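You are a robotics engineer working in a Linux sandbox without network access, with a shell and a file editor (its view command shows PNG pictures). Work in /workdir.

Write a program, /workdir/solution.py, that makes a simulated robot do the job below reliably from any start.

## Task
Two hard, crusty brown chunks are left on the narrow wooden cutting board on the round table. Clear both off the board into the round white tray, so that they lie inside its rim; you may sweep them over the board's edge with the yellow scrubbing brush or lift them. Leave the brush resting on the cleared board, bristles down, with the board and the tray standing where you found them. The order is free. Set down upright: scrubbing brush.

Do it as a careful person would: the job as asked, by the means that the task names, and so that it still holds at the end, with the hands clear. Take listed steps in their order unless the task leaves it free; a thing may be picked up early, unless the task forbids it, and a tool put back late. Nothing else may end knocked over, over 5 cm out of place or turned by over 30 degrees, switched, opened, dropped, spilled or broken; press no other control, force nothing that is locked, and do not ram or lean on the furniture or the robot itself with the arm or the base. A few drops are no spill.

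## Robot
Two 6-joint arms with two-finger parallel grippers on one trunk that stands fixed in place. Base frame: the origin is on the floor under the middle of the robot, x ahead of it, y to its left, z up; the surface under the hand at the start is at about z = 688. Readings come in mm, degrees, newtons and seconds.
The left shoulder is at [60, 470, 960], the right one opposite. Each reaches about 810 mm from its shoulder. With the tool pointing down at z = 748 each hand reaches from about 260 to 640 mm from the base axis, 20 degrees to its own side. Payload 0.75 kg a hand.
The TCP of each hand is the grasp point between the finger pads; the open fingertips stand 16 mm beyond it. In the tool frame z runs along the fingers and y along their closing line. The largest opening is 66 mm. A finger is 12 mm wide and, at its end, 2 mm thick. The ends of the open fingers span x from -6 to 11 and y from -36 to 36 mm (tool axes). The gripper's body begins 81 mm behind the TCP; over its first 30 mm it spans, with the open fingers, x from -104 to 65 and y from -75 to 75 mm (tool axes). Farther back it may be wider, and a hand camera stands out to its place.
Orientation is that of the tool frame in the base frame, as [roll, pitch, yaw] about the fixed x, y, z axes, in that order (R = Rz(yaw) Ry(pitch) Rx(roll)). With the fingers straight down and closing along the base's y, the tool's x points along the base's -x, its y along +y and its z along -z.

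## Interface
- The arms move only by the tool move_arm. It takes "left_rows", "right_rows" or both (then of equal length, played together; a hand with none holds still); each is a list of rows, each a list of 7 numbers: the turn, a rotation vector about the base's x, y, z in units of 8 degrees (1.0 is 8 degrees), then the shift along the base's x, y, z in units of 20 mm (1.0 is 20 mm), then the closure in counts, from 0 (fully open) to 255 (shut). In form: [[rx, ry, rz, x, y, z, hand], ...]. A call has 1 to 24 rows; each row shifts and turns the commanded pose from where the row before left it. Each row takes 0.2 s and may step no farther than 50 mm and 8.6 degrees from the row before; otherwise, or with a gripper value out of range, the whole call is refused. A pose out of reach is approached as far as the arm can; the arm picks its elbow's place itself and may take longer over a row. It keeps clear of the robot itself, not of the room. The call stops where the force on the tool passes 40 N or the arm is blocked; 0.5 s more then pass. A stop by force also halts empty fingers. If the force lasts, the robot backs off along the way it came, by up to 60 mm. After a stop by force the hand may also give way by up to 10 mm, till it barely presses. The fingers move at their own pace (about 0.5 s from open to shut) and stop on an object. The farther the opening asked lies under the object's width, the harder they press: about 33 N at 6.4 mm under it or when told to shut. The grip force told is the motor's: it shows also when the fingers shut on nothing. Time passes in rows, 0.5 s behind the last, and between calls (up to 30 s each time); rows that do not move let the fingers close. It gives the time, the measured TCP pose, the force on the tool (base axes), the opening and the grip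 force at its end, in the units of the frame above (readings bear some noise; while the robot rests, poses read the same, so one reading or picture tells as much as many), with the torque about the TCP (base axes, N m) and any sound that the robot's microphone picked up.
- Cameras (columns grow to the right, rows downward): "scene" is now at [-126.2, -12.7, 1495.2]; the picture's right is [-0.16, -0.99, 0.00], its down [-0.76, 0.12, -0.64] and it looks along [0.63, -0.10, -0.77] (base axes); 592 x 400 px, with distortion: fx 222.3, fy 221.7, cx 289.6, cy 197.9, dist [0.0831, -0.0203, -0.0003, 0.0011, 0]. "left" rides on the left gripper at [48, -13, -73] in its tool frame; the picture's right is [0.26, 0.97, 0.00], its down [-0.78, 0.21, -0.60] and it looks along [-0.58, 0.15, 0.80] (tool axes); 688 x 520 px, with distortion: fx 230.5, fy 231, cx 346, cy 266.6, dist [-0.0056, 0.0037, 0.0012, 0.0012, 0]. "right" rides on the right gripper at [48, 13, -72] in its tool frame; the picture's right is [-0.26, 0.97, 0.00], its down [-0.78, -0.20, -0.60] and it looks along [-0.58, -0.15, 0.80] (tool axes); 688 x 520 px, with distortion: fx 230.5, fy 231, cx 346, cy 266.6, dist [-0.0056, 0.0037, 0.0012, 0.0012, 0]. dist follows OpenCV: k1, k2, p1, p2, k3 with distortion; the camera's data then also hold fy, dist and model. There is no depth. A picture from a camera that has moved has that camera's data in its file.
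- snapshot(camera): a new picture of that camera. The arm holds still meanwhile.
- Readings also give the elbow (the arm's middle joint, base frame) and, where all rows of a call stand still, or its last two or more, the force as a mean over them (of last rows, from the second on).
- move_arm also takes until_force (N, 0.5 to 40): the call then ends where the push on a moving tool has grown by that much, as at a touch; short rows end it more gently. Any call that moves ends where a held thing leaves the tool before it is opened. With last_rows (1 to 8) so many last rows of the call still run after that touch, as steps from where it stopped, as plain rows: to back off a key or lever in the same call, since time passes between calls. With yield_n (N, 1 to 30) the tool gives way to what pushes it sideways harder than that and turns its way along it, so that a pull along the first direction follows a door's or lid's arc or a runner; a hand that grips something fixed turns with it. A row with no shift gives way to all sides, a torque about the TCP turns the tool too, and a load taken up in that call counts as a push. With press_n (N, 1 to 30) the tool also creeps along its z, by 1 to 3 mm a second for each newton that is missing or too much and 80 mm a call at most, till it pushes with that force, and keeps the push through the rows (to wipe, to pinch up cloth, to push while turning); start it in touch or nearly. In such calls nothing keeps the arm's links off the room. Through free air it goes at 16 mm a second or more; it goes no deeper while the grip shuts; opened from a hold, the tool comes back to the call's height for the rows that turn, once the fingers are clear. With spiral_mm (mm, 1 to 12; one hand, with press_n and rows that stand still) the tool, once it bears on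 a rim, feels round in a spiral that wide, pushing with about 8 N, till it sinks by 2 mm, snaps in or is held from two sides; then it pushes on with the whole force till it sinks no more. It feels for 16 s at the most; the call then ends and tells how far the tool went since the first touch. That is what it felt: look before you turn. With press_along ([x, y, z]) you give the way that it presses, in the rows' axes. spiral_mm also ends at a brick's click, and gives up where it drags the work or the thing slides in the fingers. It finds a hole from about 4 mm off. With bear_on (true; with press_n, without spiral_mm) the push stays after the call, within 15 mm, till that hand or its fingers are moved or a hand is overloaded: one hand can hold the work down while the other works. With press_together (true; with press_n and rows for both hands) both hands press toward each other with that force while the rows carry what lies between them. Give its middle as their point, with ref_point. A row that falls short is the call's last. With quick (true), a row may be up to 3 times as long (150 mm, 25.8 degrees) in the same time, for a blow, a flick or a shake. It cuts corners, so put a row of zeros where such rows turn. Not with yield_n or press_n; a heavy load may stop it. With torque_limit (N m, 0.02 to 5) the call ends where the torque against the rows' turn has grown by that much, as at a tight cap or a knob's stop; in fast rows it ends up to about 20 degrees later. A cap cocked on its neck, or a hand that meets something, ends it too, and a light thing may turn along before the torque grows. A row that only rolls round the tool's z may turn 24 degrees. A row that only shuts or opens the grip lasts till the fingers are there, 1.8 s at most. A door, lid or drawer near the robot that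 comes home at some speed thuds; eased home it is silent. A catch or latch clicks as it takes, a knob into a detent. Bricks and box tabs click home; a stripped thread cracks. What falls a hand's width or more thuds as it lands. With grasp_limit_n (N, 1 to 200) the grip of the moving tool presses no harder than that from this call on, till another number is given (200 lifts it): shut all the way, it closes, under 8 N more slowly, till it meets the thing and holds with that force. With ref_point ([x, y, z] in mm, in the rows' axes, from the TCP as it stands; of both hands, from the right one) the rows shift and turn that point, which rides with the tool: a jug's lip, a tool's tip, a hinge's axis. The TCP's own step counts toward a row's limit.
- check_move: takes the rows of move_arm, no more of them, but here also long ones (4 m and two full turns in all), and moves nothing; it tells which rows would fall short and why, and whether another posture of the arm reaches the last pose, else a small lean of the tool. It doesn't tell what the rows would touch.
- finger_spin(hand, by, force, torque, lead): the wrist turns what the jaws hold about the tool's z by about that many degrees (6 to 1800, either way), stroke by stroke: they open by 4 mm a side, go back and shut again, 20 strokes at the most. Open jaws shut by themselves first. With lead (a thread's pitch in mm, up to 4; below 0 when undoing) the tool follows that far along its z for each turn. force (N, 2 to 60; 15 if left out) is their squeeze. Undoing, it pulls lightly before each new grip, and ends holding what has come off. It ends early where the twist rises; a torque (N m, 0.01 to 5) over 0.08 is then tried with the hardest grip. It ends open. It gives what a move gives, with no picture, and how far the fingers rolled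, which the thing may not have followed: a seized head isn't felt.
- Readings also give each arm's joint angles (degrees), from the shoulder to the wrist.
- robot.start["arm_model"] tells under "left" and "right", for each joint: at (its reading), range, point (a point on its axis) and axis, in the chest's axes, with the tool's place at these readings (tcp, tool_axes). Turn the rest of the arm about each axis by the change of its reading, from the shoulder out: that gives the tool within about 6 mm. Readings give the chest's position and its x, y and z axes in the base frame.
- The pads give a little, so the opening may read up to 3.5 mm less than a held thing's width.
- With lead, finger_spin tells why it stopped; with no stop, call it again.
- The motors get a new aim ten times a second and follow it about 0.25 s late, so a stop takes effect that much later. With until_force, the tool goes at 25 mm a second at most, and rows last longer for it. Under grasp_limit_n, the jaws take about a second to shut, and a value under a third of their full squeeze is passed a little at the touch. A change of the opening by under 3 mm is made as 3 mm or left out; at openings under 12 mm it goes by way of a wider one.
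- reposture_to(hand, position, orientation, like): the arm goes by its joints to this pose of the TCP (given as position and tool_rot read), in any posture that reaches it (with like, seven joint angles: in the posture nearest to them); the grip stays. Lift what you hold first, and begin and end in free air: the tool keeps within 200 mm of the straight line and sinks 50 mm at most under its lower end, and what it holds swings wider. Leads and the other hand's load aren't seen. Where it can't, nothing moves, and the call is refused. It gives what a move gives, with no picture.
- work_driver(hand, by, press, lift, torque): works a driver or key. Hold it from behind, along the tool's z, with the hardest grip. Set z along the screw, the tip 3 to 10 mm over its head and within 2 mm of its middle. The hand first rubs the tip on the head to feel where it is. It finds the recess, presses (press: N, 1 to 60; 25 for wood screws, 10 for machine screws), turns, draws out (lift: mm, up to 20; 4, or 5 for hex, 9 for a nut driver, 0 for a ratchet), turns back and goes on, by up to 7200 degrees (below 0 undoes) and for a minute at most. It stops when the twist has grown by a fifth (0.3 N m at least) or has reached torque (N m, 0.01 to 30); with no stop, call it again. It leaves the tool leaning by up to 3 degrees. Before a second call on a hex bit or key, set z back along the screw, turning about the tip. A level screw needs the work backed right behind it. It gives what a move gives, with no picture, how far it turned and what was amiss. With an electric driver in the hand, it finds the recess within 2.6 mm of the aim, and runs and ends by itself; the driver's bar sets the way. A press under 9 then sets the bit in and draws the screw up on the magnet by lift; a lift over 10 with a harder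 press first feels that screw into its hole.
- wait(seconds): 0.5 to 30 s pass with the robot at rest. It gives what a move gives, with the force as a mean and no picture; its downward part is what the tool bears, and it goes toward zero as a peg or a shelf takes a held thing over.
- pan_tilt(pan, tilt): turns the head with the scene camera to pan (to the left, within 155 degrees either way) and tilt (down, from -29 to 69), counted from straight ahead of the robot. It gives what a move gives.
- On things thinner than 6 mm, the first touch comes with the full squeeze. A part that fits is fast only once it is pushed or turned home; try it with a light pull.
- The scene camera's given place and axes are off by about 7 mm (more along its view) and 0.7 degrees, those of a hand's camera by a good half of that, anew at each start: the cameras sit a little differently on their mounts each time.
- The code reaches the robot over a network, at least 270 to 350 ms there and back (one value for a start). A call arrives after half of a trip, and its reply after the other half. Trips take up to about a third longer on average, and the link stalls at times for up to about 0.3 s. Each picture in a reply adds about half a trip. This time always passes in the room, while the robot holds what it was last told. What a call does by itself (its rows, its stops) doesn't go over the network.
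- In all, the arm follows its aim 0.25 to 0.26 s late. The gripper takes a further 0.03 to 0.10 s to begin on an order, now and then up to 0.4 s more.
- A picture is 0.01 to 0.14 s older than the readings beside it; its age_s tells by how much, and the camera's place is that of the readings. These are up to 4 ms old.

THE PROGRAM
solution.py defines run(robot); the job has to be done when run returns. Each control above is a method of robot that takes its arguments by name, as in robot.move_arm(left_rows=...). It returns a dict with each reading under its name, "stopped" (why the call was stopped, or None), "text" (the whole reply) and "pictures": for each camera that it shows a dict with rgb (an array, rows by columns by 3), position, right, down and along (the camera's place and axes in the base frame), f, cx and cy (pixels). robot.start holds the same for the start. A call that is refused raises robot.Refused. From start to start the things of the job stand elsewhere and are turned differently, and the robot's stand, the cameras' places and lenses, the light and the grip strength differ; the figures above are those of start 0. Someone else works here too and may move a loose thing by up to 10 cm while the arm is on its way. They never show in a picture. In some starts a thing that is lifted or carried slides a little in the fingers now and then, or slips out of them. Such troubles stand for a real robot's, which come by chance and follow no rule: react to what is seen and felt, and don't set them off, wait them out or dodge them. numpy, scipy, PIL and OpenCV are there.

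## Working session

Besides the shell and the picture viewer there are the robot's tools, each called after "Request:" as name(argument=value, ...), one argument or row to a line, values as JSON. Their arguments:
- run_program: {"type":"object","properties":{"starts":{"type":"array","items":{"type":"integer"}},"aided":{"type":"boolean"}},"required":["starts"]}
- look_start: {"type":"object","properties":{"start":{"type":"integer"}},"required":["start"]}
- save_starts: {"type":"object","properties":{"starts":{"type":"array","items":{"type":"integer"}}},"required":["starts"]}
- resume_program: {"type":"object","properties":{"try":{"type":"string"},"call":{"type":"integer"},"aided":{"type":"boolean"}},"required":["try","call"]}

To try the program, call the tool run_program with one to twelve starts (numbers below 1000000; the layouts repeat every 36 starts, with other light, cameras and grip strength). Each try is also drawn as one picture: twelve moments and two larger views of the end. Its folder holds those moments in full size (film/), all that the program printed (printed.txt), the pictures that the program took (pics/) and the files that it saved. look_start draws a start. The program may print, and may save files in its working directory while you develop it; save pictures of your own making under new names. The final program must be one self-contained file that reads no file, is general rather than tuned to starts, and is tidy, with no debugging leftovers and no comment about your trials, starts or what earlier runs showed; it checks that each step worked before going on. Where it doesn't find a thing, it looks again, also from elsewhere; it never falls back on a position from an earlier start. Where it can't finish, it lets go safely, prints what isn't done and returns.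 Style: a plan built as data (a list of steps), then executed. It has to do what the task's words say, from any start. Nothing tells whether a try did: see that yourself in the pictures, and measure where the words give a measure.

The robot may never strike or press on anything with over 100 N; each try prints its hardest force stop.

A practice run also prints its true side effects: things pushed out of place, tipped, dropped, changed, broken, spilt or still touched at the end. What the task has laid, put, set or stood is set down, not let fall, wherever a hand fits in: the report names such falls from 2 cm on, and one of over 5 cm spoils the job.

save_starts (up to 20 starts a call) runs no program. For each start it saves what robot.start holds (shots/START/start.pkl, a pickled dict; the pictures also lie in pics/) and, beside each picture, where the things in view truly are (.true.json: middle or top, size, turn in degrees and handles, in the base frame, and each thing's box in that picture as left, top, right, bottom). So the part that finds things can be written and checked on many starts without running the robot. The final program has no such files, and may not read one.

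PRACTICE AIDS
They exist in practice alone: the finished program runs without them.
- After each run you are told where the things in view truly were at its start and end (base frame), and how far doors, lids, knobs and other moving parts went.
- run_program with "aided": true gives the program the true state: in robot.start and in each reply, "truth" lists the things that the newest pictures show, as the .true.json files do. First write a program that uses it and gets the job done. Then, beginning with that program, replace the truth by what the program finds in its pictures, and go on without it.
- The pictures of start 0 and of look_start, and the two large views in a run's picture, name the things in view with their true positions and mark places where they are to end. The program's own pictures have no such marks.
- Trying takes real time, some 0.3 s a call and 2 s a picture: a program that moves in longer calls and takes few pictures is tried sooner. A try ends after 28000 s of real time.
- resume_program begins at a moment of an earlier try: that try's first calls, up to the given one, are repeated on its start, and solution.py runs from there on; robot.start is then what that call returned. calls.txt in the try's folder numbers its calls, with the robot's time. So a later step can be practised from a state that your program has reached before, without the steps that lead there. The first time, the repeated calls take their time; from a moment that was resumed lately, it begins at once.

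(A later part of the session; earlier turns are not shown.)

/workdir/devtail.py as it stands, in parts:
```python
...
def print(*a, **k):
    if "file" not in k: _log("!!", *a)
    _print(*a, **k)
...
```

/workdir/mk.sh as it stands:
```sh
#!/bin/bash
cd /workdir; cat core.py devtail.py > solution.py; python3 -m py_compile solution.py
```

Request:
run_program(
  starts=[366,367,368,370,371,372,373,374,375,377,378,379],
)

```text
start 366: the program ran to its end; ended at 237 s after 149 calls; force stops 0; side effects: none; picture: runs/024_start366/film.png
truly, at the start (base frame, mm): panela block middle [410.0, -141.0, 730.0], turned -135.0 degrees; coffee tray top [495.0, 48.0, 705.0], turned -135.0 degrees; panela block middle [325.0, -56.0, 730.0], turned -135.0 degrees; scrubbing brush middle [583.0, -159.0, 741.0], turned -135.0 degrees; fruit board middle [368.0, -99.0, 706.0], turned -45.0 degrees; fabric flower bouquet middle [656.0, 112.0, 941.0], turned -134.0 degrees; round tray middle [495.0, 48.0, 726.0], turned -135.0 degrees
truly, at the end (base frame, mm): panela block middle [502.0, -8.0, 723.0], turned -131.0 degrees; coffee tray top [495.0, 49.0, 705.0], turned -135.0 degrees; panela block middle [439.0, 46.0, 723.0], turned -131.0 degrees; scrubbing brush middle [362.0, -102.0, 754.0], turned 136.0 degrees; fruit board middle [368.0, -99.0, 706.0], turned -45.0 degrees; round tray middle [495.0, 49.0, 726.0], turned -135.0 degrees; fabric flower bouquet middle [656.0, 112.0, 941.0], turned -134.0 degrees; wicker basket middle [856.0, -445.0, 931.0], turned -135.0 degrees; glass vase middle [713.0, 132.0, 800.0], turned -135.0 degrees
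Trouble in approach: the brush is no longer where it was
Done: both chunks lie in the tray and the brush stands on the board.

start 367: the program ran to its end; ended at 213 s after 131 calls; force stops 0; side effects: none; picture: runs/024_start367/film.png
truly, at the start (base frame, mm): panela block middle [410.0, -212.0, 730.0], turned -135.0 degrees; coffee tray top [495.0, -22.0, 705.0], turned -135.0 degrees; panela block middle [325.0, -127.0, 730.0], turned -135.0 degrees; scrubbing brush middle [580.0, -241.0, 741.0], turned -135.0 degrees; fruit board middle [368.0, -170.0, 706.0], turned -45.0 degrees; round tray middle [495.0, -22.0, 726.0], turned -135.0 degrees; fabric flower bouquet middle [656.0, 41.0, 941.0], turned -134.0 degrees; glass vase middle [713.0, 61.0, 800.0], turned -135.0 degrees
truly, at the end (base frame, mm): panela block middle [497.0, -81.0, 723.0], turned -134.0 degrees; coffee tray top [495.0, -24.0, 705.0], turned -134.0 degrees; panela block middle [443.0, -22.0, 723.0], turned -135.0 degrees; scrubbing brush middle [368.0, -176.0, 754.0], turned 133.0 degrees; fruit board middle [368.0, -169.0, 706.0], turned -45.0 degrees; round tray middle [495.0, -24.0, 726.0], turned -134.0 degrees; fabric flower bouquet middle [656.0, 41.0, 941.0], turned -134.0 degrees; glass vase middle [713.0, 61.0, 800.0], turned -135.0 degrees
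Done: both chunks lie in the tray and the brush stands on the board.

start 368: the program ran to its end; ended at 213 s after 134 calls; force stops 0; side effects: none; picture: runs/024_start368/film.png
truly, at the start (base frame, mm): panela block middle [446.0, -177.0, 730.0], turned -135.0 degrees; coffee tray top [531.0, 13.0, 705.0], turned -135.0 degrees; panela block middle [361.0, -92.0, 730.0], turned -135.0 degrees; scrubbing brush middle [616.0, -194.0, 741.0], turned 51.0 degrees; fruit board middle [403.0, -134.0, 706.0], turned -45.0 degrees; fabric flower bouquet middle [692.0, 77.0, 941.0], turned -134.0 degrees; round tray middle [531.0, 13.0, 726.0], turned -135.0 degrees
truly, at the end (base frame, mm): panela block middle [533.0, -42.0, 723.0], turned -133.0 degrees; coffee tray top [531.0, 13.0, 705.0], turned -135.0 degrees; panela block middle [474.0, 17.0, 723.0], turned -134.0 degrees; scrubbing brush middle [412.0, -138.0, 754.0], turned -44.0 degrees; fruit board middle [403.0, -134.0, 706.0], turned -45.0 degrees; round tray middle [531.0, 13.0, 726.0], turned -135.0 degrees; fabric flower bouquet middle [692.0, 77.0, 941.0], turned -134.0 degrees; glass vase middle [748.0, 97.0, 800.0], turned -135.0 degrees; wicker basket middle [891.0, -481.0, 931.0], turned -135.0 degrees
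Done: both chunks lie in the tray and the brush stands on the board.

start 370: the program ran to its end; ended at 219 s after 135 calls; force stops 0; side effects: none; picture: runs/024_start370/film.png
truly, at the start (base frame, mm): panela block middle [375.0, -177.0, 730.0], turned -135.0 degrees; coffee tray top [460.0, 13.0, 705.0], turned -135.0 degrees; panela block middle [290.0, -92.0, 730.0], turned -135.0 degrees; scrubbing brush middle [582.0, -167.0, 741.0], turned -135.0 degrees; fruit board middle [332.0, -134.0, 706.0], turned -45.0 degrees; fabric flower bouquet middle [621.0, 77.0, 941.0], turned -134.0 degrees; round tray middle [460.0, 13.0, 726.0], turned -135.0 degrees
truly, at the end (base frame, mm): panela block middle [468.0, -42.0, 723.0], turned -131.0 degrees; coffee tray top [460.0, 13.0, 705.0], turned -135.0 degrees; panela block middle [404.0, 9.0, 723.0], turned -130.0 degrees; scrubbing brush middle [335.0, -132.0, 754.0], turned 135.0 degrees; fruit board middle [333.0, -134.0, 706.0], turned -45.0 degrees; round tray middle [460.0, 13.0, 726.0], turned -135.0 degrees; fabric flower bouquet middle [621.0, 77.0, 941.0], turned -134.0 degrees; glass vase middle [677.0, 97.0, 800.0], turned -135.0 degrees; wicker basket middle [820.0, -481.0, 931.0], turned -135.0 degrees
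Done: both chunks lie in the tray and the brush stands on the board.

start 371: the program ran to its end; ended at 423 s after 262 calls; force stops 0; side effects: none; picture: runs/024_start371/film.png
truly, at the start (base frame, mm): panela block middle [410.0, -212.0, 730.0], turned -135.0 degrees; coffee tray top [495.0, -22.0, 705.0], turned -135.0 degrees; panela block middle [325.0, -127.0, 730.0], turned -135.0 degrees; scrubbing brush middle [618.0, -203.0, 741.0], turned -135.0 degrees; fruit board middle [368.0, -170.0, 706.0], turned -45.0 degrees; fabric flower bouquet middle [656.0, 41.0, 941.0], turned -134.0 degrees; round tray middle [495.0, -22.0, 726.0], turned -135.0 degrees
truly, at the end (base frame, mm): panela block middle [491.0, -75.0, 730.0], turned -133.0 degrees; coffee tray top [496.0, -13.0, 705.0], turned -135.0 degrees; panela block middle [442.0, -14.0, 723.0], turned -134.0 degrees; scrubbing brush middle [369.0, -170.0, 754.0], turned 136.0 degrees; fruit board middle [368.0, -169.0, 706.0], turned -45.0 degrees; round tray middle [496.0, -13.0, 726.0], turned -135.0 degrees; fabric flower bouquet middle [656.0, 41.0, 941.0], turned -134.0 degrees; glass vase middle [713.0, 61.0, 800.0], turned -135.0 degrees
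Trouble in carry: the right arm was stopped (stopped in row 6 (right hand): the held thing left the tool; the commanded pose is now the measured one)
Trouble in carry: the right arm was stopped (stopped in row 6 (right hand): the held thing left the tool; the commanded pose is now the measured one)
Trouble in carry: the right arm was stopped (stopped in row 6 (right hand): the held thing left the tool; the commanded pose is now the measured one)
Trouble in approach: the chunk is no longer where it was
Trouble in take: the chunk is no longer where it was
Done: both chunks lie in the tray and the brush stands on the board.

start 372: the program ran to its end; ended at 209 s after 132 calls; force stops 0; side effects: none; picture: runs/024_start372/film.png
truly, at the start (base frame, mm): panela block middle [446.0, -177.0, 730.0], turned -135.0 degrees; coffee tray top [531.0, 13.0, 705.0], turned -135.0 degrees; panela block middle [361.0, -92.0, 730.0], turned -135.0 degrees; scrubbing brush middle [620.0, -189.0, 741.0], turned -122.0 degrees; fruit board middle [403.0, -134.0, 706.0], turned -45.0 degrees; fabric flower bouquet middle [692.0, 77.0, 941.0], turned -134.0 degrees; round tray middle [531.0, 13.0, 726.0], turned -135.0 degrees
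truly, at the end (base frame, mm): panela block middle [531.0, -42.0, 723.0], turned -133.0 degrees; coffee tray top [531.0, 13.0, 705.0], turned -135.0 degrees; panela block middle [474.0, 15.0, 723.0], turned -134.0 degrees; scrubbing brush middle [411.0, -140.0, 754.0], turned 137.0 degrees; fruit board middle [403.0, -134.0, 706.0], turned -45.0 degrees; round tray middle [531.0, 13.0, 726.0], turned -135.0 degrees; fabric flower bouquet middle [692.0, 77.0, 941.0], turned -134.0 degrees; glass vase middle [748.0, 97.0, 800.0], turned -135.0 degrees; wicker basket middle [891.0, -481.0, 931.0], turned -135.0 degrees
Done: both chunks lie in the tray and the brush stands on the board.

start 373: the program ran to its end; ended at 247 s after 153 calls; force stops 0; side effects: none; picture: runs/024_start373/film.png
truly, at the start (base frame, mm): panela block middle [410.0, -141.0, 730.0], turned -135.0 degrees; coffee tray top [495.0, 48.0, 705.0], turned -135.0 degrees; panela block middle [325.0, -56.0, 730.0], turned -135.0 degrees; scrubbing brush middle [573.0, -176.0, 741.0], turned 26.0 degrees; fruit board middle [368.0, -99.0, 706.0], turned -45.0 degrees; fabric flower bouquet middle [656.0, 112.0, 941.0], turned -134.0 degrees; round tray middle [495.0, 48.0, 726.0], turned -135.0 degrees
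truly, at the end (base frame, mm): panela block middle [500.0, -6.0, 723.0], turned -130.0 degrees; coffee tray top [495.0, 48.0, 705.0], turned -135.0 degrees; panela block middle [440.0, 47.0, 723.0], turned -130.0 degrees; scrubbing brush middle [372.0, -100.0, 754.0], turned -41.0 degrees; fruit board middle [368.0, -99.0, 706.0], turned -45.0 degrees; round tray middle [495.0, 48.0, 726.0], turned -135.0 degrees; fabric flower bouquet middle [656.0, 112.0, 941.0], turned -134.0 degrees; glass vase middle [713.0, 132.0, 800.0], turned -135.0 degrees; wicker basket middle [856.0, -445.0, 931.0], turned -135.0 degrees
Trouble in approach: the brush is no longer where it was
Done: both chunks lie in the tray and the brush stands on the board.

start 374: the program ran to its end; ended at 222 s after 136 calls; force stops 0; side effects: none; picture: runs/024_start374/film.png
truly, at the start (base frame, mm): panela block middle [375.0, -177.0, 730.0], turned -135.0 degrees; coffee tray top [460.0, 13.0, 705.0], turned -135.0 degrees; panela block middle [290.0, -92.0, 730.0], turned -135.0 degrees; scrubbing brush middle [549.0, -199.0, 741.0], turned 35.0 degrees; fruit board middle [332.0, -134.0, 706.0], turned -45.0 degrees; fabric flower bouquet middle [621.0, 77.0, 941.0], turned -134.0 degrees; round tray middle [460.0, 13.0, 726.0], turned -135.0 degrees; glass vase middle [677.0, 97.0, 800.0], turned -135.0 degrees
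truly, at the end (base frame, mm): panela block middle [467.0, -43.0, 723.0], turned -130.0 degrees; coffee tray top [460.0, 13.0, 705.0], turned -135.0 degrees; panela block middle [407.0, 11.0, 723.0], turned -131.0 degrees; scrubbing brush middle [335.0, -141.0, 754.0], turned -44.0 degrees; fruit board middle [332.0, -134.0, 706.0], turned -45.0 degrees; round tray middle [460.0, 13.0, 726.0], turned -135.0 degrees; fabric flower bouquet middle [621.0, 77.0, 941.0], turned -134.0 degrees; glass vase middle [677.0, 97.0, 800.0], turned -135.0 degrees; wicker basket middle [820.0, -481.0, 931.0], turned -135.0 degrees
Done: both chunks lie in the tray and the brush stands on the board.

start 375: the program ran to its end; ended at 249 s after 163 calls; force stops 0; side effects: none; picture: runs/024_start375/film.png
truly, at the start (base frame, mm): panela block middle [340.0, -141.0, 730.0], turned -135.0 degrees; coffee tray top [425.0, 48.0, 705.0], turned -135.0 degrees; panela block middle [255.0, -56.0, 730.0], turned -135.0 degrees; scrubbing brush middle [521.0, -159.0, 741.0], turned -135.0 degrees; fruit board middle [297.0, -99.0, 706.0], turned -45.0 degrees; fabric flower bouquet middle [585.0, 112.0, 941.0], turned -134.0 degrees; round tray middle [425.0, 48.0, 726.0], turned -135.0 degrees; glass vase middle [642.0, 132.0, 800.0], turned -135.0 degrees; wicker basket middle [785.0, -445.0, 931.0], turned -135.0 degrees
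truly, at the end (base frame, mm): panela block middle [435.0, -8.0, 723.0], turned -125.0 degrees; coffee tray top [426.0, 47.0, 705.0], turned -135.0 degrees; panela block middle [369.0, 41.0, 723.0], turned -125.0 degrees; scrubbing brush middle [297.0, -98.0, 754.0], turned 136.0 degrees; fruit board middle [297.0, -99.0, 706.0], turned -45.0 degrees; round tray middle [426.0, 47.0, 726.0], turned -135.0 degrees; fabric flower bouquet middle [585.0, 112.0, 941.0], turned -134.0 degrees; glass vase middle [642.0, 132.0, 800.0], turned -135.0 degrees; wicker basket middle [785.0, -445.0, 931.0], turned -135.0 degrees
Trouble in approach: the brush is no longer where it was
Done: both chunks lie in the tray and the brush stands on the board.

start 377: the program ran to its end; ended at 213 s after 133 calls; force stops 0; side effects: none; picture: runs/024_start377/film.png
truly, at the start (base frame, mm): panela block middle [446.0, -177.0, 730.0], turned -135.0 degrees; coffee tray top [531.0, 13.0, 705.0], turned -135.0 degrees; panela block middle [361.0, -92.0, 730.0], turned -135.0 degrees; scrubbing brush middle [653.0, -167.0, 741.0], turned -135.0 degrees; fruit board middle [403.0, -134.0, 706.0], turned -45.0 degrees; fabric flower bouquet middle [692.0, 77.0, 941.0], turned -134.0 degrees; round tray middle [531.0, 13.0, 726.0], turned -135.0 degrees
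truly, at the end (base frame, mm): panela block middle [531.0, -43.0, 723.0], turned -133.0 degrees; coffee tray top [531.0, 13.0, 705.0], turned -135.0 degrees; panela block middle [473.0, 16.0, 723.0], turned -133.0 degrees; scrubbing brush middle [405.0, -136.0, 754.0], turned 135.0 degrees; fruit board middle [403.0, -134.0, 706.0], turned -45.0 degrees; round tray middle [531.0, 13.0, 726.0], turned -135.0 degrees; fabric flower bouquet middle [692.0, 77.0, 941.0], turned -134.0 degrees; wicker basket middle [891.0, -481.0, 931.0], turned -135.0 degrees; glass vase middle [748.0, 97.0, 800.0], turned -135.0 degrees
Done: both chunks lie in the tray and the brush stands on the board.

start 378: the program ran to its end; ended at 213 s after 144 calls; force stops 0; side effects: none; picture: runs/024_start378/film.png
truly, at the start (base frame, mm): panela block middle [340.0, -141.0, 730.0], turned -135.0 degrees; coffee tray top [425.0, 48.0, 705.0], turned -135.0 degrees; panela block middle [255.0, -56.0, 730.0], turned -135.0 degrees; scrubbing brush middle [547.0, -132.0, 741.0], turned -135.0 degrees; fruit board middle [297.0, -99.0, 706.0], turned -45.0 degrees; fabric flower bouquet middle [585.0, 112.0, 941.0], turned -134.0 degrees; round tray middle [425.0, 48.0, 726.0], turned -135.0 degrees; glass vase middle [642.0, 132.0, 800.0], turned -135.0 degrees; wicker basket middle [785.0, -445.0, 931.0], turned -135.0 degrees
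truly, at the end (base frame, mm): panela block middle [436.0, -4.0, 723.0], turned -125.0 degrees; coffee tray top [425.0, 48.0, 705.0], turned -135.0 degrees; panela block middle [370.0, 40.0, 723.0], turned -123.0 degrees; scrubbing brush middle [304.0, -104.0, 754.0], turned 136.0 degrees; fruit board middle [297.0, -99.0, 706.0], turned -45.0 degrees; round tray middle [425.0, 48.0, 726.0], turned -135.0 degrees; fabric flower bouquet middle [585.0, 112.0, 941.0], turned -134.0 degrees; glass vase middle [642.0, 132.0, 800.0], turned -135.0 degrees; wicker basket middle [785.0, -445.0, 931.0], turned -135.0 degrees
Done: both chunks lie in the tray and the brush stands on the board.

start 379: the program ran to its end; ended at 210 s after 131 calls; force stops 0; side effects: none; picture: runs/024_start379/film.png
truly, at the start (base frame, mm): panela block middle [410.0, -141.0, 730.0], turned -135.0 degrees; coffee tray top [495.0, 48.0, 705.0], turned -135.0 degrees; panela block middle [325.0, -56.0, 730.0], turned -135.0 degrees; scrubbing brush middle [618.0, -132.0, 741.0], turned -135.0 degrees; fruit board middle [368.0, -99.0, 706.0], turned -45.0 degrees; round tray middle [495.0, 48.0, 726.0], turned -135.0 degrees; fabric flower bouquet middle [656.0, 112.0, 941.0], turned -134.0 degrees; glass vase middle [713.0, 132.0, 800.0], turned -135.0 degrees
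truly, at the end (base frame, mm): panela block middle [502.0, -6.0, 723.0], turned -130.0 degrees; coffee tray top [495.0, 48.0, 705.0], turned -135.0 degrees; panela block middle [440.0, 45.0, 723.0], turned -130.0 degrees; scrubbing brush middle [365.0, -104.0, 754.0], turned 134.0 degrees; fruit board middle [368.0, -99.0, 706.0], turned -45.0 degrees; round tray middle [495.0, 48.0, 726.0], turned -135.0 degrees; fabric flower bouquet middle [656.0, 112.0, 941.0], turned -134.0 degrees; wicker basket middle [856.0, -445.0, 931.0], turned -135.0 degrees; glass vase middle [713.0, 132.0, 800.0], turned -135.0 degrees
Done: both chunks lie in the tray and the brush stands on the board.
```

View /workdir/runs/024_start371/film.png

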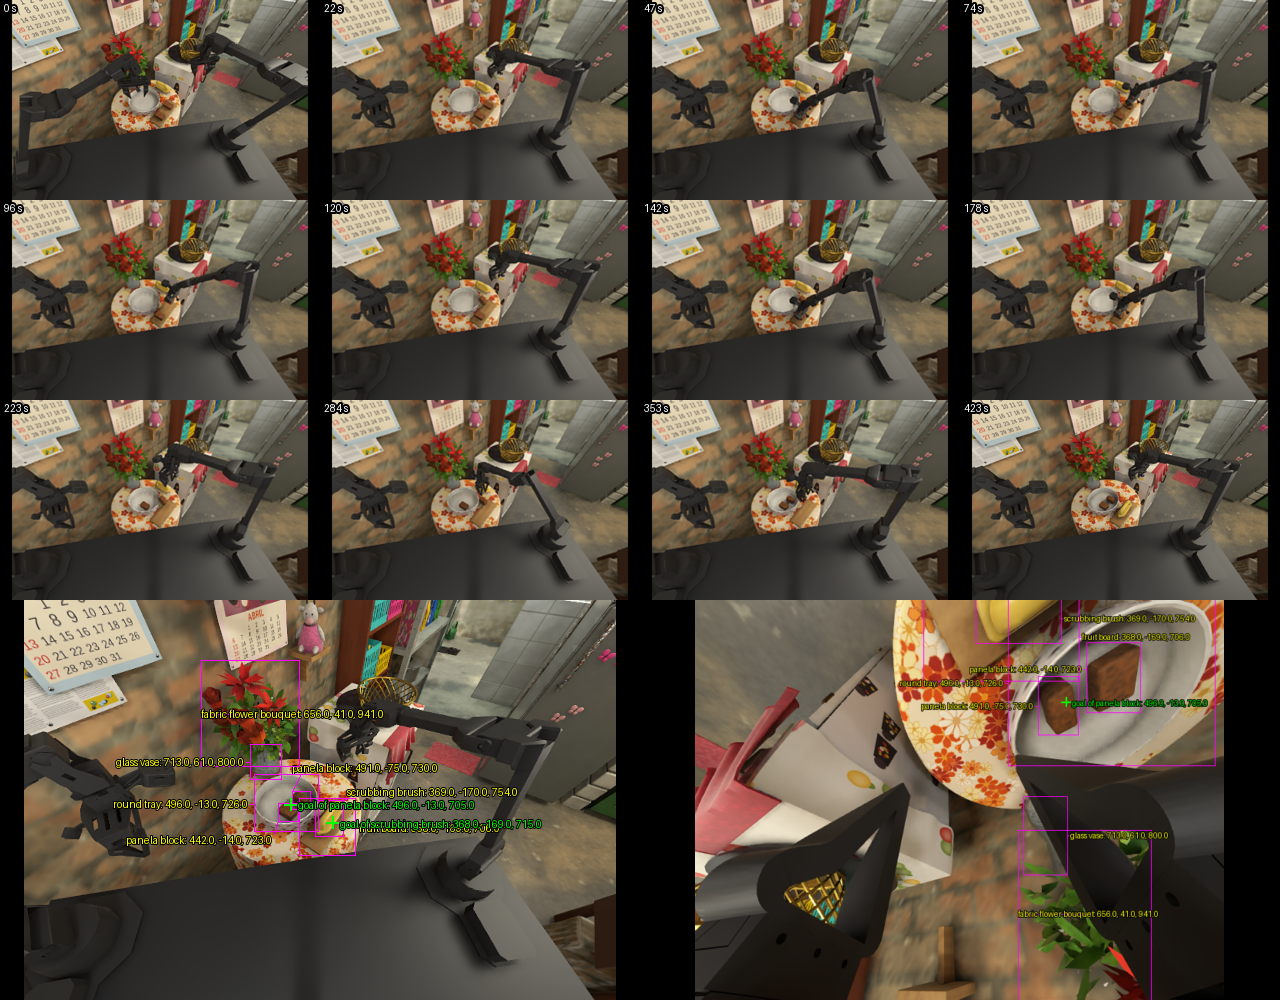

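```bash
cd /workdir && ls runs/024_start371 runs/024_start371/film; ls runs/024_start371/pics | wc -l; cut -c1-220 runs/024_start371/calls.txt | sed -n 1,150p
```

```text
runs/024_start371:
calls.txt
film
film.png
pics
printed.txt
solution.py

runs/024_start371/film:
00_0s.png
01_22s.png
02_47s.png
03_74s.png
04_96s.png
05_120s.png
06_142s.png
07_178s.png
08_223s.png
09_284s.png
10_353s.png
11_423s.png
126
1 1.3 s move_arm
2 2.7 s move_arm
3 5.7 s move_arm
4 7.5 s move_arm
5 7.8 s snapshot
6 11.1 s move_arm
7 11.3 s snapshot
8 13.3 s move_arm
9 13.6 s snapshot
10 15.8 s move_arm
11 16.1 s snapshot
12 21.8 s check_move
13 24.4 s move_arm
14 25.9 s move_arm
15 26.2 s snapshot
16 29.1 s move_arm
17 29.4 s snapshot
18 31.6 s move_arm
19 31.9 s snapshot
20 33.9 s move_arm
21 35.1 s move_arm
22 36.3 s move_arm
23 37.5 s move_arm
24 38.7 s move_arm
25 40.0 s move_arm
26 41.2 s move_arm
27 42.4 s move_arm
28 42.7 s snapshot
29 45.8 s move_arm
30 47.2 s move_arm
31 49.8 s move_arm
32 51.4 s move_arm
33 53.2 s move_arm
34 54.6 s move_arm
35 56.4 s move_arm
36 56.7 s snapshot
37 59.3 s move_arm
38 59.6 s snapshot
39 62.6 s move_arm
40 63.0 s snapshot
41 66.9 s check_move
42 69.1 s move_arm
43 70.3 s move_arm
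44 70.6 s snapshot
45 73.6 s move_arm
46 74.8 s move_arm
47 75.1 s snapshot
48 77.3 s move_arm
49 78.8 s move_arm
50 79.1 s snapshot
51 81.1 s move_arm
52 82.3 s move_arm
53 83.5 s move_arm
54 84.7 s move_arm
55 85.9 s move_arm
56 87.2 s move_arm
57 88.4 s move_arm
58 89.6 s move_arm
59 89.9 s snapshot
60 93.1 s move_arm
61 94.5 s move_arm
62 96.5 s move_arm
63 100.1 s move_arm
64 101.9 s move_arm
65 103.7 s move_arm
66 105.1 s move_arm
67 107.5 s move_arm
68 107.8 s snapshot
69 110.3 s move_arm
70 110.6 s snapshot
71 113.6 s move_arm
72 113.9 s snapshot
73 120.0 s check_move
74 122.5 s move_arm
75 123.9 s move_arm
76 124.2 s snapshot
77 127.1 s move_arm
78 127.4 s snapshot
79 129.6 s move_arm
80 129.9 s snapshot
81 132.0 s move_arm
82 133.2 s move_arm
83 134.5 s move_arm
84 135.7 s move_arm
85 136.9 s move_arm
86 138.1 s move_arm
87 139.3 s move_arm
88 140.6 s move_arm
89 141.9 s move_arm
90 142.2 s snapshot
91 145.3 s move_arm
92 146.7 s move_arm
93 149.8 s move_arm
94 151.6 s move_arm
95 153.2 s move_arm
96 154.8 s move_arm
97 156.6 s move_arm
98 156.9 s snapshot
99 159.4 s move_arm
100 159.7 s snapshot
101 162.9 s move_arm
102 163.2 s snapshot
103 169.1 s check_move
104 171.5 s move_arm
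105 172.9 s move_arm
106 173.2 s snapshot
107 175.9 s move_arm
108 176.2 s snapshot
109 178.4 s move_arm
110 178.7 s snapshot
111 180.6 s move_arm
112 181.9 s move_arm
113 183.1 s move_arm
114 184.3 s move_arm
115 185.5 s move_arm
116 186.7 s move_arm
117 188.0 s move_arm
118 189.2 s move_arm
119 190.4 s move_arm
120 190.7 s snapshot
121 193.8 s move_arm
122 195.2 s move_arm
123 197.2 s move_arm
124 199.3 s move_arm
125 201.4 s move_arm
126 201.7 s snapshot
127 204.4 s move_arm
128 205.7 s move_arm
129 206.8 s move_arm
130 208.1 s move_arm
131 209.3 s move_arm
132 210.5 s move_arm
133 211.7 s move_arm
134 212.9 s move_arm
135 214.6 s move_arm
136 216.4 s move_arm
137 218.0 s move_arm
138 220.6 s move_arm
139 220.9 s snapshot
140 223.5 s move_arm
141 223.8 s snapshot
142 226.8 s move_arm
143 227.1 s snapshot
144 232.9 s check_move
145 237.4 s move_arm
146 238.6 s move_arm
147 238.9 s snapshot
148 241.1 s move_arm
149 242.5 s move_arm
150 246.2 s move_arm
```

```bash
cd /workdir && ./mk.sh
```

```text
(no output)
```

Request:
run_program(
  starts=[371],
)

```text
start 371: the program ran to its end; ended at 205 s after 132 calls; force stops 0; side effects: none; picture: runs/025_start371/film.png
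truly, at the start (base frame, mm): panela block middle [410.0, -212.0, 730.0], turned -135.0 degrees; coffee tray top [495.0, -22.0, 705.0], turned -135.0 degrees; panela block middle [325.0, -127.0, 730.0], turned -135.0 degrees; scrubbing brush middle [618.0, -203.0, 741.0], turned -135.0 degrees; fruit board middle [368.0, -170.0, 706.0], turned -45.0 degrees; fabric flower bouquet middle [656.0, 41.0, 941.0], turned -134.0 degrees; round tray middle [495.0, -22.0, 726.0], turned -135.0 degrees
truly, at the end (base frame, mm): panela block middle [498.0, -83.0, 723.0], turned -134.0 degrees; coffee tray top [496.0, -23.0, 705.0], turned -134.0 degrees; panela block middle [437.0, -19.0, 723.0], turned -132.0 degrees; scrubbing brush middle [371.0, -177.0, 754.0], turned 137.0 degrees; fruit board middle [368.0, -169.0, 706.0], turned -45.0 degrees; round tray middle [496.0, -23.0, 726.0], turned -134.0 degrees; fabric flower bouquet middle [656.0, 41.0, 941.0], turned -134.0 degrees; glass vase middle [713.0, 61.0, 800.0], turned -135.0 degrees
Done: both chunks lie in the tray and the brush stands on the board.
```

```bash
cd /workdir && ls runs/024_start371/pics | grep png | tr '\n' ' '; echo; sed -n 143,262p runs/024_start371/calls.txt | awk '{printf "%s:%s:%s  ", $1, $2, substr($4,1,4)}'; echo; cat runs/024_start371/pics/$(ls runs/024_start371/pics | grep json | sed -n 8p)
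```

```text
000_left.png 000_right.png 000_scene.png 006_scene.png 008_right.png 011_right.png 013_right.png 018_right.png 021_right.png 023_right.png 034_right.png 044_right.png 047_right.png 049_right.png 054_right.png 058_right.png 062_right.png 072_right.png 085_right.png 087_right.png 090_right.png 095_right.png 098_right.png 100_right.png 112_right.png 121_right.png 124_right.png 126_right.png 131_right.png 133_right.png 136_right.png 147_right.png 154_right.png 168_right.png 171_right.png 173_right.png 178_right.png 182_right.png 184_right.png 187_right.png 191_right.png 193_right.png 196_right.png 205_right.png 211_right.png 213_right.png 215_right.png 220_right.png 222_right.png 224_right.png 234_right.png 240_right.png 255_right.png 258_right.png 260_right.png 264_right.png 267_right.png 270_right.png 276_right.png 287_right.png 299_right.png 301_right.png 303_right.png 
143:227.1:snap  144:232.9:chec  145:237.4:move  146:238.6:move  147:238.9:snap  148:241.1:move  149:242.5:move  150:246.2:move  151:246.5:snap  152:249.2:move  153:249.5:snap  154:252.6:move  155:252.9:snap  156:258.7:chec  157:261.1:move  158:262.4:move  159:262.7:snap  160:265.4:move  161:265.8:snap  162:268.0:move  163:268.3:snap  164:270.5:move  165:271.7:move  166:272.9:move  167:274.1:move  168:275.5:move  169:276.8:move  170:277.9:move  171:279.3:move  172:279.6:snap  173:281.8:move  174:284.4:move  175:285.8:move  176:288.2:move  177:288.5:snap  178:291.1:move  179:291.4:snap  180:294.5:move  181:294.8:snap  182:300.0:chec  183:302.0:move  184:303.2:move  185:303.5:snap  186:306.4:move  187:306.7:snap  188:308.9:move  189:309.2:snap  190:311.2:move  191:312.4:move  192:313.6:move  193:314.8:move  194:316.0:move  195:317.2:move  196:318.4:move  197:319.7:move  198:320.0:snap  199:324.3:move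  200:326.2:move  201:328.4:move  202:330.3:move  203:332.1:move  204:332.4:snap  205:335.0:move  206:336.2:move  207:337.6:move  208:338.8:move  209:340.0:move  210:341.2:move  211:342.5:move  212:343.8:move  213:345.0:move  214:346.7:move  215:348.5:move  216:350.1:move  217:352.5:move  218:352.8:snap  219:355.3:move  220:355.6:snap  221:358.9:move  222:359.2:snap  223:362.0:chec  224:364.0:move  225:365.2:move  226:365.5:snap  227:368.1:move  228:369.3:move  229:369.6:snap  230:371.8:move  231:372.1:snap  232:374.1:move  233:375.3:move  234:376.5:move  235:377.7:move  236:378.9:move  237:379.2:snap  238:384.3:move  239:385.7:move  240:387.4:move  241:388.6:move  242:390.6:move  243:392.6:move  244:394.6:move  245:396.7:move  246:398.7:move  247:399.0:snap  248:401.1:move  249:402.3:move  250:403.6:move  251:404.9:move  252:406.1:move  253:407.3:move  254:408.9:move  255:410.7:move  256:412.3:move  257:416.3:move  258:416.6:snap  259:419.4:move  260:419.7:snap  261:422.8:move  262:423.1:snap  
{"position": [265.5, -175.7, 901.3], "right": [-0.4756, 0.8639, 0.1657], "down": [0.6027, 0.1828, 0.7767], "along": [0.6407, 0.4694, -0.6076], "f": 230.5, "cx": 346.0, "cy": 266.6, "fy": 231.0, "dist": [-0.0056, 0.0037, 0.0012, 0.0012, 0], "model": "radial", "age_s": 0.028}
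```

```bash
cd /workdir && cat rp.py | head -60; echo ------; cat dv.py | head -40
```

```text
# offline replay helpers
import pickle,numpy as np,core,re,json,glob
from core import *
class Fake:
    def __init__(s,C): s.C=C; s.start=C[0][2]; s.n=None
    def snapshot(s,camera): return s.C[s.n][2]
def snaps(C,cam): return [i for i,c in enumerate(C) if c[0]=='snapshot' and cam in c[2]['pictures']]
def load(run):
    C=pickle.load(open(f'runs/{run}/calls.pkl','rb')); R=Fake(C); h=Hand(R,'right'); t=Table(R,h)
    R.n=snaps(C,'scene')[0]; t.find_roughly()
    V=[View(C[i][2]['pictures']['right']) for i in snaps(C,'right')[:3]]
    t.make_map(V); return C,R,t,V
def look(R,t,n):
    R.n=n; t.hand.reading=[c[2] for c in R.C[:n] if c[0] in('move_arm','wait')][-1]; return t.look()
def draw(v,things,cue=None,reach=4):
    im=v.rgb.copy()
    if cue: im=(im*0.6).astype(np.uint8); im[...,1]+=np.uint8(np.nan_to_num(v.cues[cue])*100)
    for th in things:
        if not th: continue
        for q in outline(v,th.parts,th.pose)[1]: cv2.circle(im,tuple(q.astype(int)),1,(255,0,255),-1)
        for q in find_edges(v,th.kind,th.parts,th.pose,reach)[3]: cv2.circle(im,tuple(q.astype(int)),1,(0,255,255),-1)
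    return im
------
# usage: dv.py run call call ...  -> montage of the pictures of these calls
import sys,pickle,vis,cv2,numpy as np
C=pickle.load(open(f'runs/{sys.argv[1]}/calls.pkl','rb'))
ims=[]
for a in sys.argv[2:]:
    for p in C[int(a)][2]['pictures'].values():
        im=p['rgb'].copy(); cv2.putText(im,a,(5,20),0,0.7,(0,255,255),2); ims.append(im)
vis.save('v/a.png',cv2.resize(vis.grid(ims,3),None,fx=0.8,fy=0.8,interpolation=cv2.INTER_AREA))
```

```bash
cd /workdir && cat > mont.py <<'E'
import sys,cv2,numpy as np
run=sys.argv[1]; ims=[]
for a in sys.argv[2:]:
    im=cv2.imread(f'runs/{run}/pics/{int(a):03d}_right.png'); cv2.putText(im,a,(5,25),0,0.9,(0,255,255),2); ims.append(cv2.resize(im,None,fx=.7,fy=.7,interpolation=cv2.INTER_AREA))
while len(ims)%3: ims.append(0*ims[0])
cv2.imwrite('v/m.png',np.vstack([np.hstack(ims[i:i+3]) for i in range(0,len(ims),3)]))
E
python3 mont.py 024_start371 34 47 72 87 112 124 147 154 171
```

```text
(no output)
```

View /workdir/v/m.png

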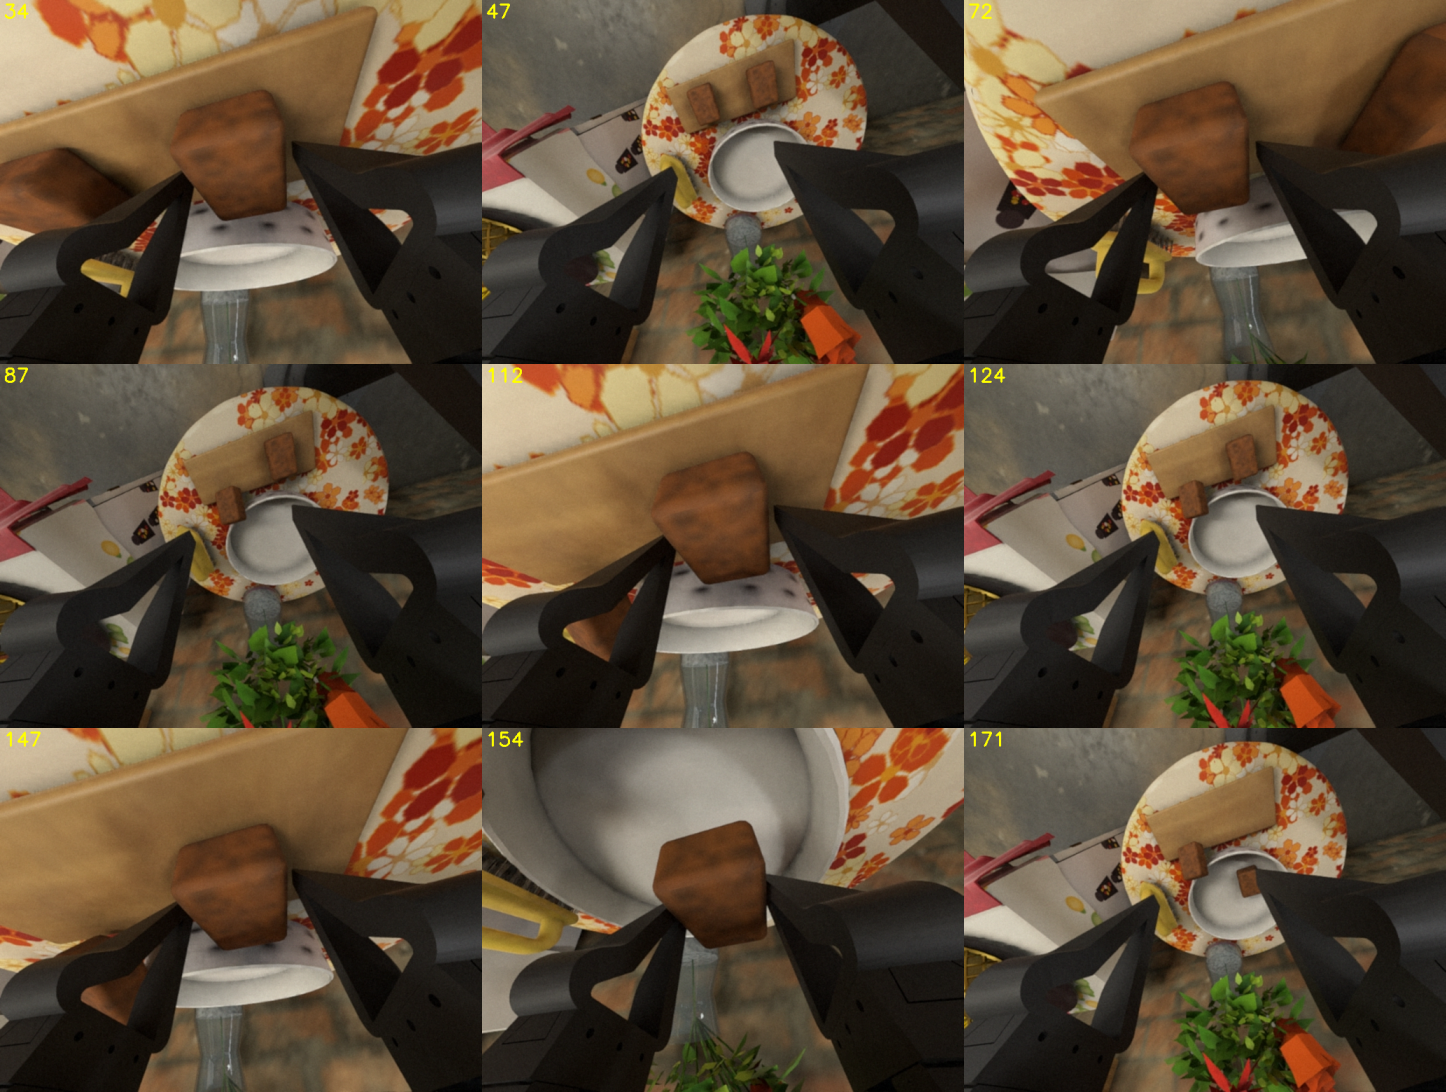

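```bash
cd /workdir && python3 mont.py 024_start371 178 187 191 205 213 224 234 240 258
```

```text
(no output)
```

View /workdir/v/m.png

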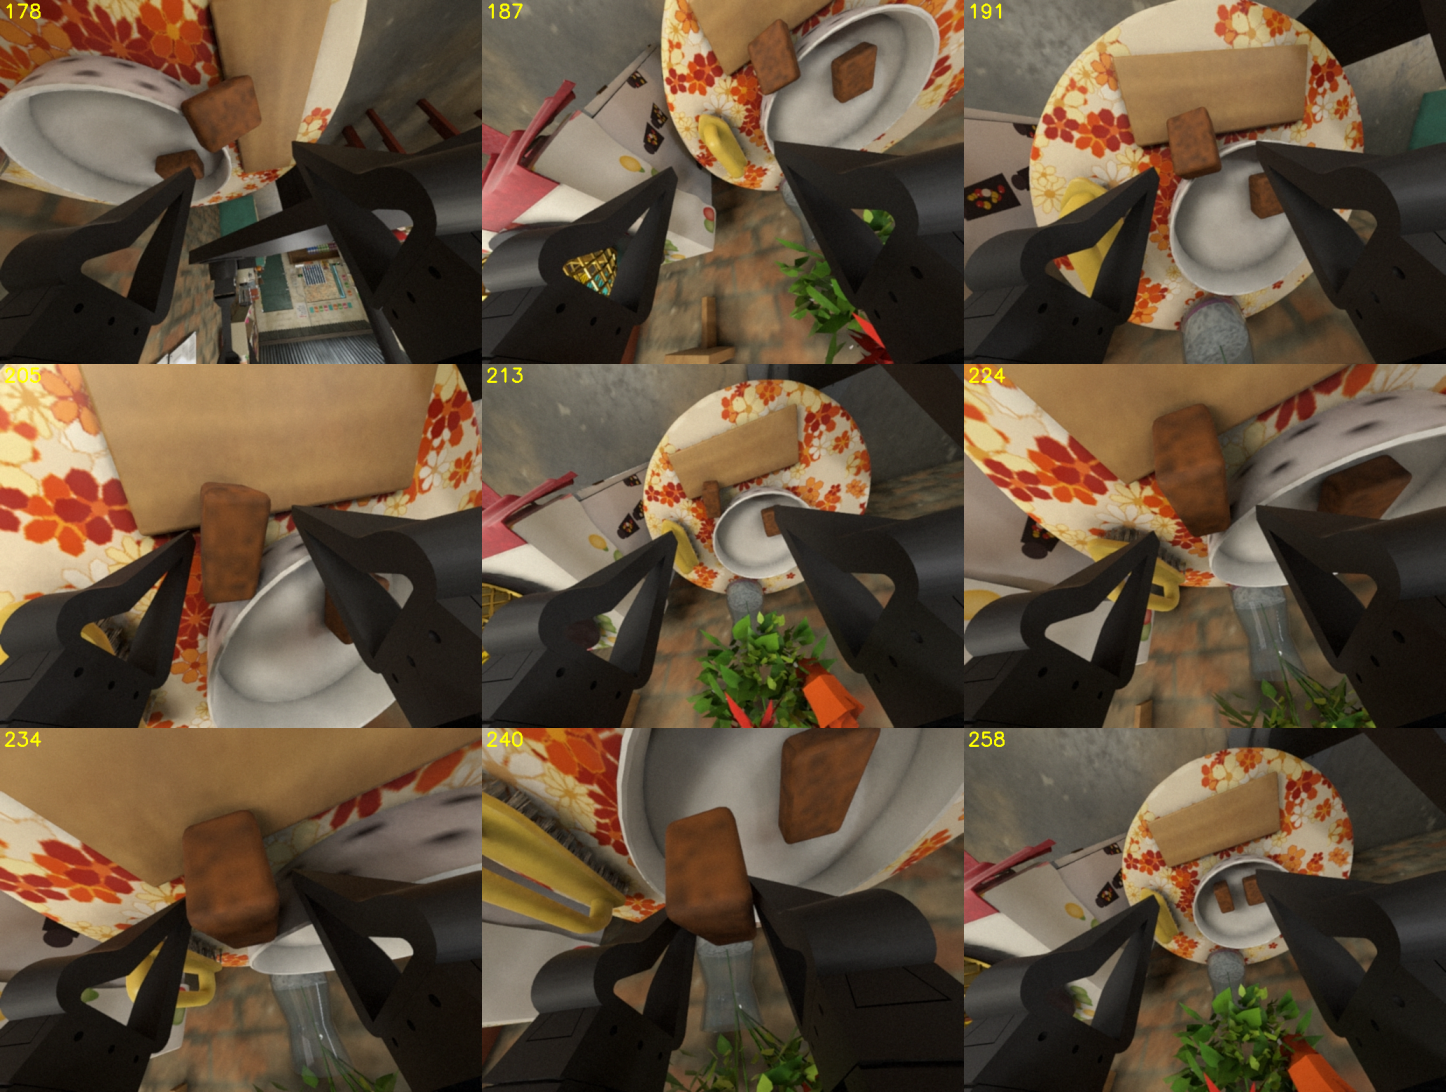

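```bash
cd /workdir && grep -E "gap(4|5)[0-9]" runs/025_start371/dev.txt | cut -c1-130 | head -8; cat > solution.py <<'E'
def run(robot):
    s = robot.start
    print(s["clock"], s["right_position"], "gap", s["right_finger_gap"], "grip", s["right_grasp_force"], s["stopped"])
E
```

```text
   play#29 3 t46.2 true[ 324.9 -131.7  740.3] lag[-2.7 -3.6  0.6] Fz4.7 gap48.9/3.0  
   play#30 3 t47.6 true[ 325.1 -131.5  740.3] lag[-2.5 -3.4  0.6] Fz5.5 gap47.4/7.9  
   play#31 6 t49.6 true[ 327.7 -129.1  807.8] lag[ -7.1  -7.  -18.5] Fz-11.6 gap47.4/8.0  off [ 0. -0.  0.  1.  4. -2.]
   play#32 6 t51.6 true[381.8 -82.9 810.3] lag[-3.4 -3.3 -3. ] Fz1.3 gap47.2/8.3  off [-0.  0. -0.  0. -1. -2.]
   play#33 6 t53.6 true[434.4 -32.2 809.3] lag[-5.6 -3.6 -6.8] Fz0.9 gap47.2/8.1  off [-0.  0. -0. -3. -1. -5.]
   play#34 2 t54.9 true[437.6 -32.5 811.7] lag[-5.  -4.6 -9.8] Fz0.1 gap47.2/8.0  off [-0.  0.  0.  1. -1. -3.]
   play#36 5 t57.7 true[438.7 -30.1 764.7] lag[-2.3 -2.1 -2.1] Fz3.9 gap47.2/8.1  off [-0.  0. -0.  2.  1.  2.]
   play#37 2 t58.9 true[438.  -31.1 760. ] lag[-1.2 -1.7 -1.8] Fz2.6 gap47.2/8.0  off [ 0. -0. -0.  1.  0.  0.]
```

Request:
resume_program(
  try="024_start371",
  call=30,
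)

```text
start 371: the program ran to its end; ended at 47 s after 0 calls; force stops 0; side effects: panela is still touched; picture: runs/026_start371/film.png
truly, at the start (base frame, mm): panela block middle [410.0, -212.0, 730.0], turned -135.0 degrees; coffee tray top [495.0, -22.0, 705.0], turned -135.0 degrees; panela block middle [325.0, -127.0, 730.0], turned -135.0 degrees; scrubbing brush middle [618.0, -203.0, 741.0], turned -135.0 degrees; fruit board middle [368.0, -170.0, 706.0], turned -45.0 degrees; fabric flower bouquet middle [656.0, 41.0, 941.0], turned -134.0 degrees; round tray middle [495.0, -22.0, 726.0], turned -135.0 degrees
truly, at the end (base frame, mm): panela block middle [410.0, -212.0, 730.0], turned -135.0 degrees; coffee tray top [495.0, -22.0, 705.0], turned -135.0 degrees; panela block middle [326.0, -128.0, 730.0], turned -135.0 degrees; scrubbing brush middle [618.0, -203.0, 741.0], turned -135.0 degrees; fruit board middle [368.0, -170.0, 706.0], turned -45.0 degrees; round tray middle [495.0, -22.0, 726.0], turned -135.0 degrees; glass vase middle [713.0, 61.0, 800.0], turned -135.0 degrees
47.2 [332.2, -130.5, 741.0] gap 47.2 grip 8.7 None
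```

Request:
resume_program(
  try="024_start371",
  call=62,
)

```text
start 371: the program ran to its end; ended at 97 s after 0 calls; force stops 0; side effects: panela is still touched; picture: runs/027_start371/film.png
truly, at the start (base frame, mm): panela block middle [410.0, -212.0, 730.0], turned -135.0 degrees; coffee tray top [495.0, -22.0, 705.0], turned -135.0 degrees; panela block middle [325.0, -127.0, 730.0], turned -135.0 degrees; scrubbing brush middle [618.0, -203.0, 741.0], turned -135.0 degrees; fruit board middle [368.0, -170.0, 706.0], turned -45.0 degrees; fabric flower bouquet middle [656.0, 41.0, 941.0], turned -134.0 degrees; round tray middle [495.0, -22.0, 726.0], turned -135.0 degrees
truly, at the end (base frame, mm): panela block middle [416.0, -212.0, 798.0], turned -135.0 degrees; coffee tray top [495.0, -22.0, 705.0], turned -135.0 degrees; panela block middle [328.0, -125.0, 729.0], turned -134.0 degrees; scrubbing brush middle [618.0, -203.0, 741.0], turned -135.0 degrees; fruit board middle [368.0, -170.0, 706.0], turned -45.0 degrees; round tray middle [495.0, -22.0, 726.0], turned -135.0 degrees; glass vase middle [713.0, 61.0, 800.0], turned -135.0 degrees; fabric flower bouquet middle [656.0, 41.0, 941.0], turned -134.0 degrees
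96.5 [422.5, -214.6, 810.8] gap 47.4 grip 7.7 None
```

Request:
resume_program(
  try="024_start371",
  call=92,
)

```text
start 371: the program ran to its end; ended at 146 s after 0 calls; force stops 0; side effects: panela is still touched; picture: runs/028_start371/film.png
truly, at the start (base frame, mm): panela block middle [410.0, -212.0, 730.0], turned -135.0 degrees; coffee tray top [495.0, -22.0, 705.0], turned -135.0 degrees; panela block middle [325.0, -127.0, 730.0], turned -135.0 degrees; scrubbing brush middle [618.0, -203.0, 741.0], turned -135.0 degrees; fruit board middle [368.0, -170.0, 706.0], turned -45.0 degrees; fabric flower bouquet middle [656.0, 41.0, 941.0], turned -134.0 degrees; round tray middle [495.0, -22.0, 726.0], turned -135.0 degrees
truly, at the end (base frame, mm): panela block middle [472.0, -172.0, 742.0], turned -135.0 degrees; coffee tray top [495.0, -22.0, 705.0], turned -135.0 degrees; panela block middle [328.0, -123.0, 730.0], turned -133.0 degrees; scrubbing brush middle [618.0, -203.0, 741.0], turned -135.0 degrees; fruit board middle [368.0, -170.0, 706.0], turned -45.0 degrees; round tray middle [495.0, -22.0, 726.0], turned -135.0 degrees; glass vase middle [713.0, 61.0, 800.0], turned -135.0 degrees
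145.4 [331.6, -128.7, 735.5] gap 47.5 grip 7.6 None
```

Request:
resume_program(
  try="024_start371",
  call=122,
)

```text
start 371: the program ran to its end; ended at 193 s after 0 calls; force stops 0; side effects: panela is still touched; picture: runs/029_start371/film.png
truly, at the start (base frame, mm): panela block middle [410.0, -212.0, 730.0], turned -135.0 degrees; coffee tray top [495.0, -22.0, 705.0], turned -135.0 degrees; panela block middle [325.0, -127.0, 730.0], turned -135.0 degrees; scrubbing brush middle [618.0, -203.0, 741.0], turned -135.0 degrees; fruit board middle [368.0, -170.0, 706.0], turned -45.0 degrees; fabric flower bouquet middle [656.0, 41.0, 941.0], turned -134.0 degrees; round tray middle [495.0, -22.0, 726.0], turned -135.0 degrees
truly, at the end (base frame, mm): panela block middle [471.0, -172.0, 742.0], turned -135.0 degrees; coffee tray top [495.0, -22.0, 705.0], turned -135.0 degrees; panela block middle [337.0, -119.0, 730.0], turned -134.0 degrees; scrubbing brush middle [618.0, -203.0, 741.0], turned -135.0 degrees; fruit board middle [368.0, -170.0, 706.0], turned -45.0 degrees; round tray middle [495.0, -22.0, 726.0], turned -135.0 degrees; glass vase middle [713.0, 61.0, 800.0], turned -135.0 degrees
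193.0 [346.5, -121.5, 746.3] gap 47.5 grip 7.7 None
```

```bash
cd /workdir && cp core.py solution.py && md5sum core.py solution.py
```

```text
6ba532d3e80fecd6cea9e46b9bb4ce67  core.py
6ba532d3e80fecd6cea9e46b9bb4ce67  solution.py
```

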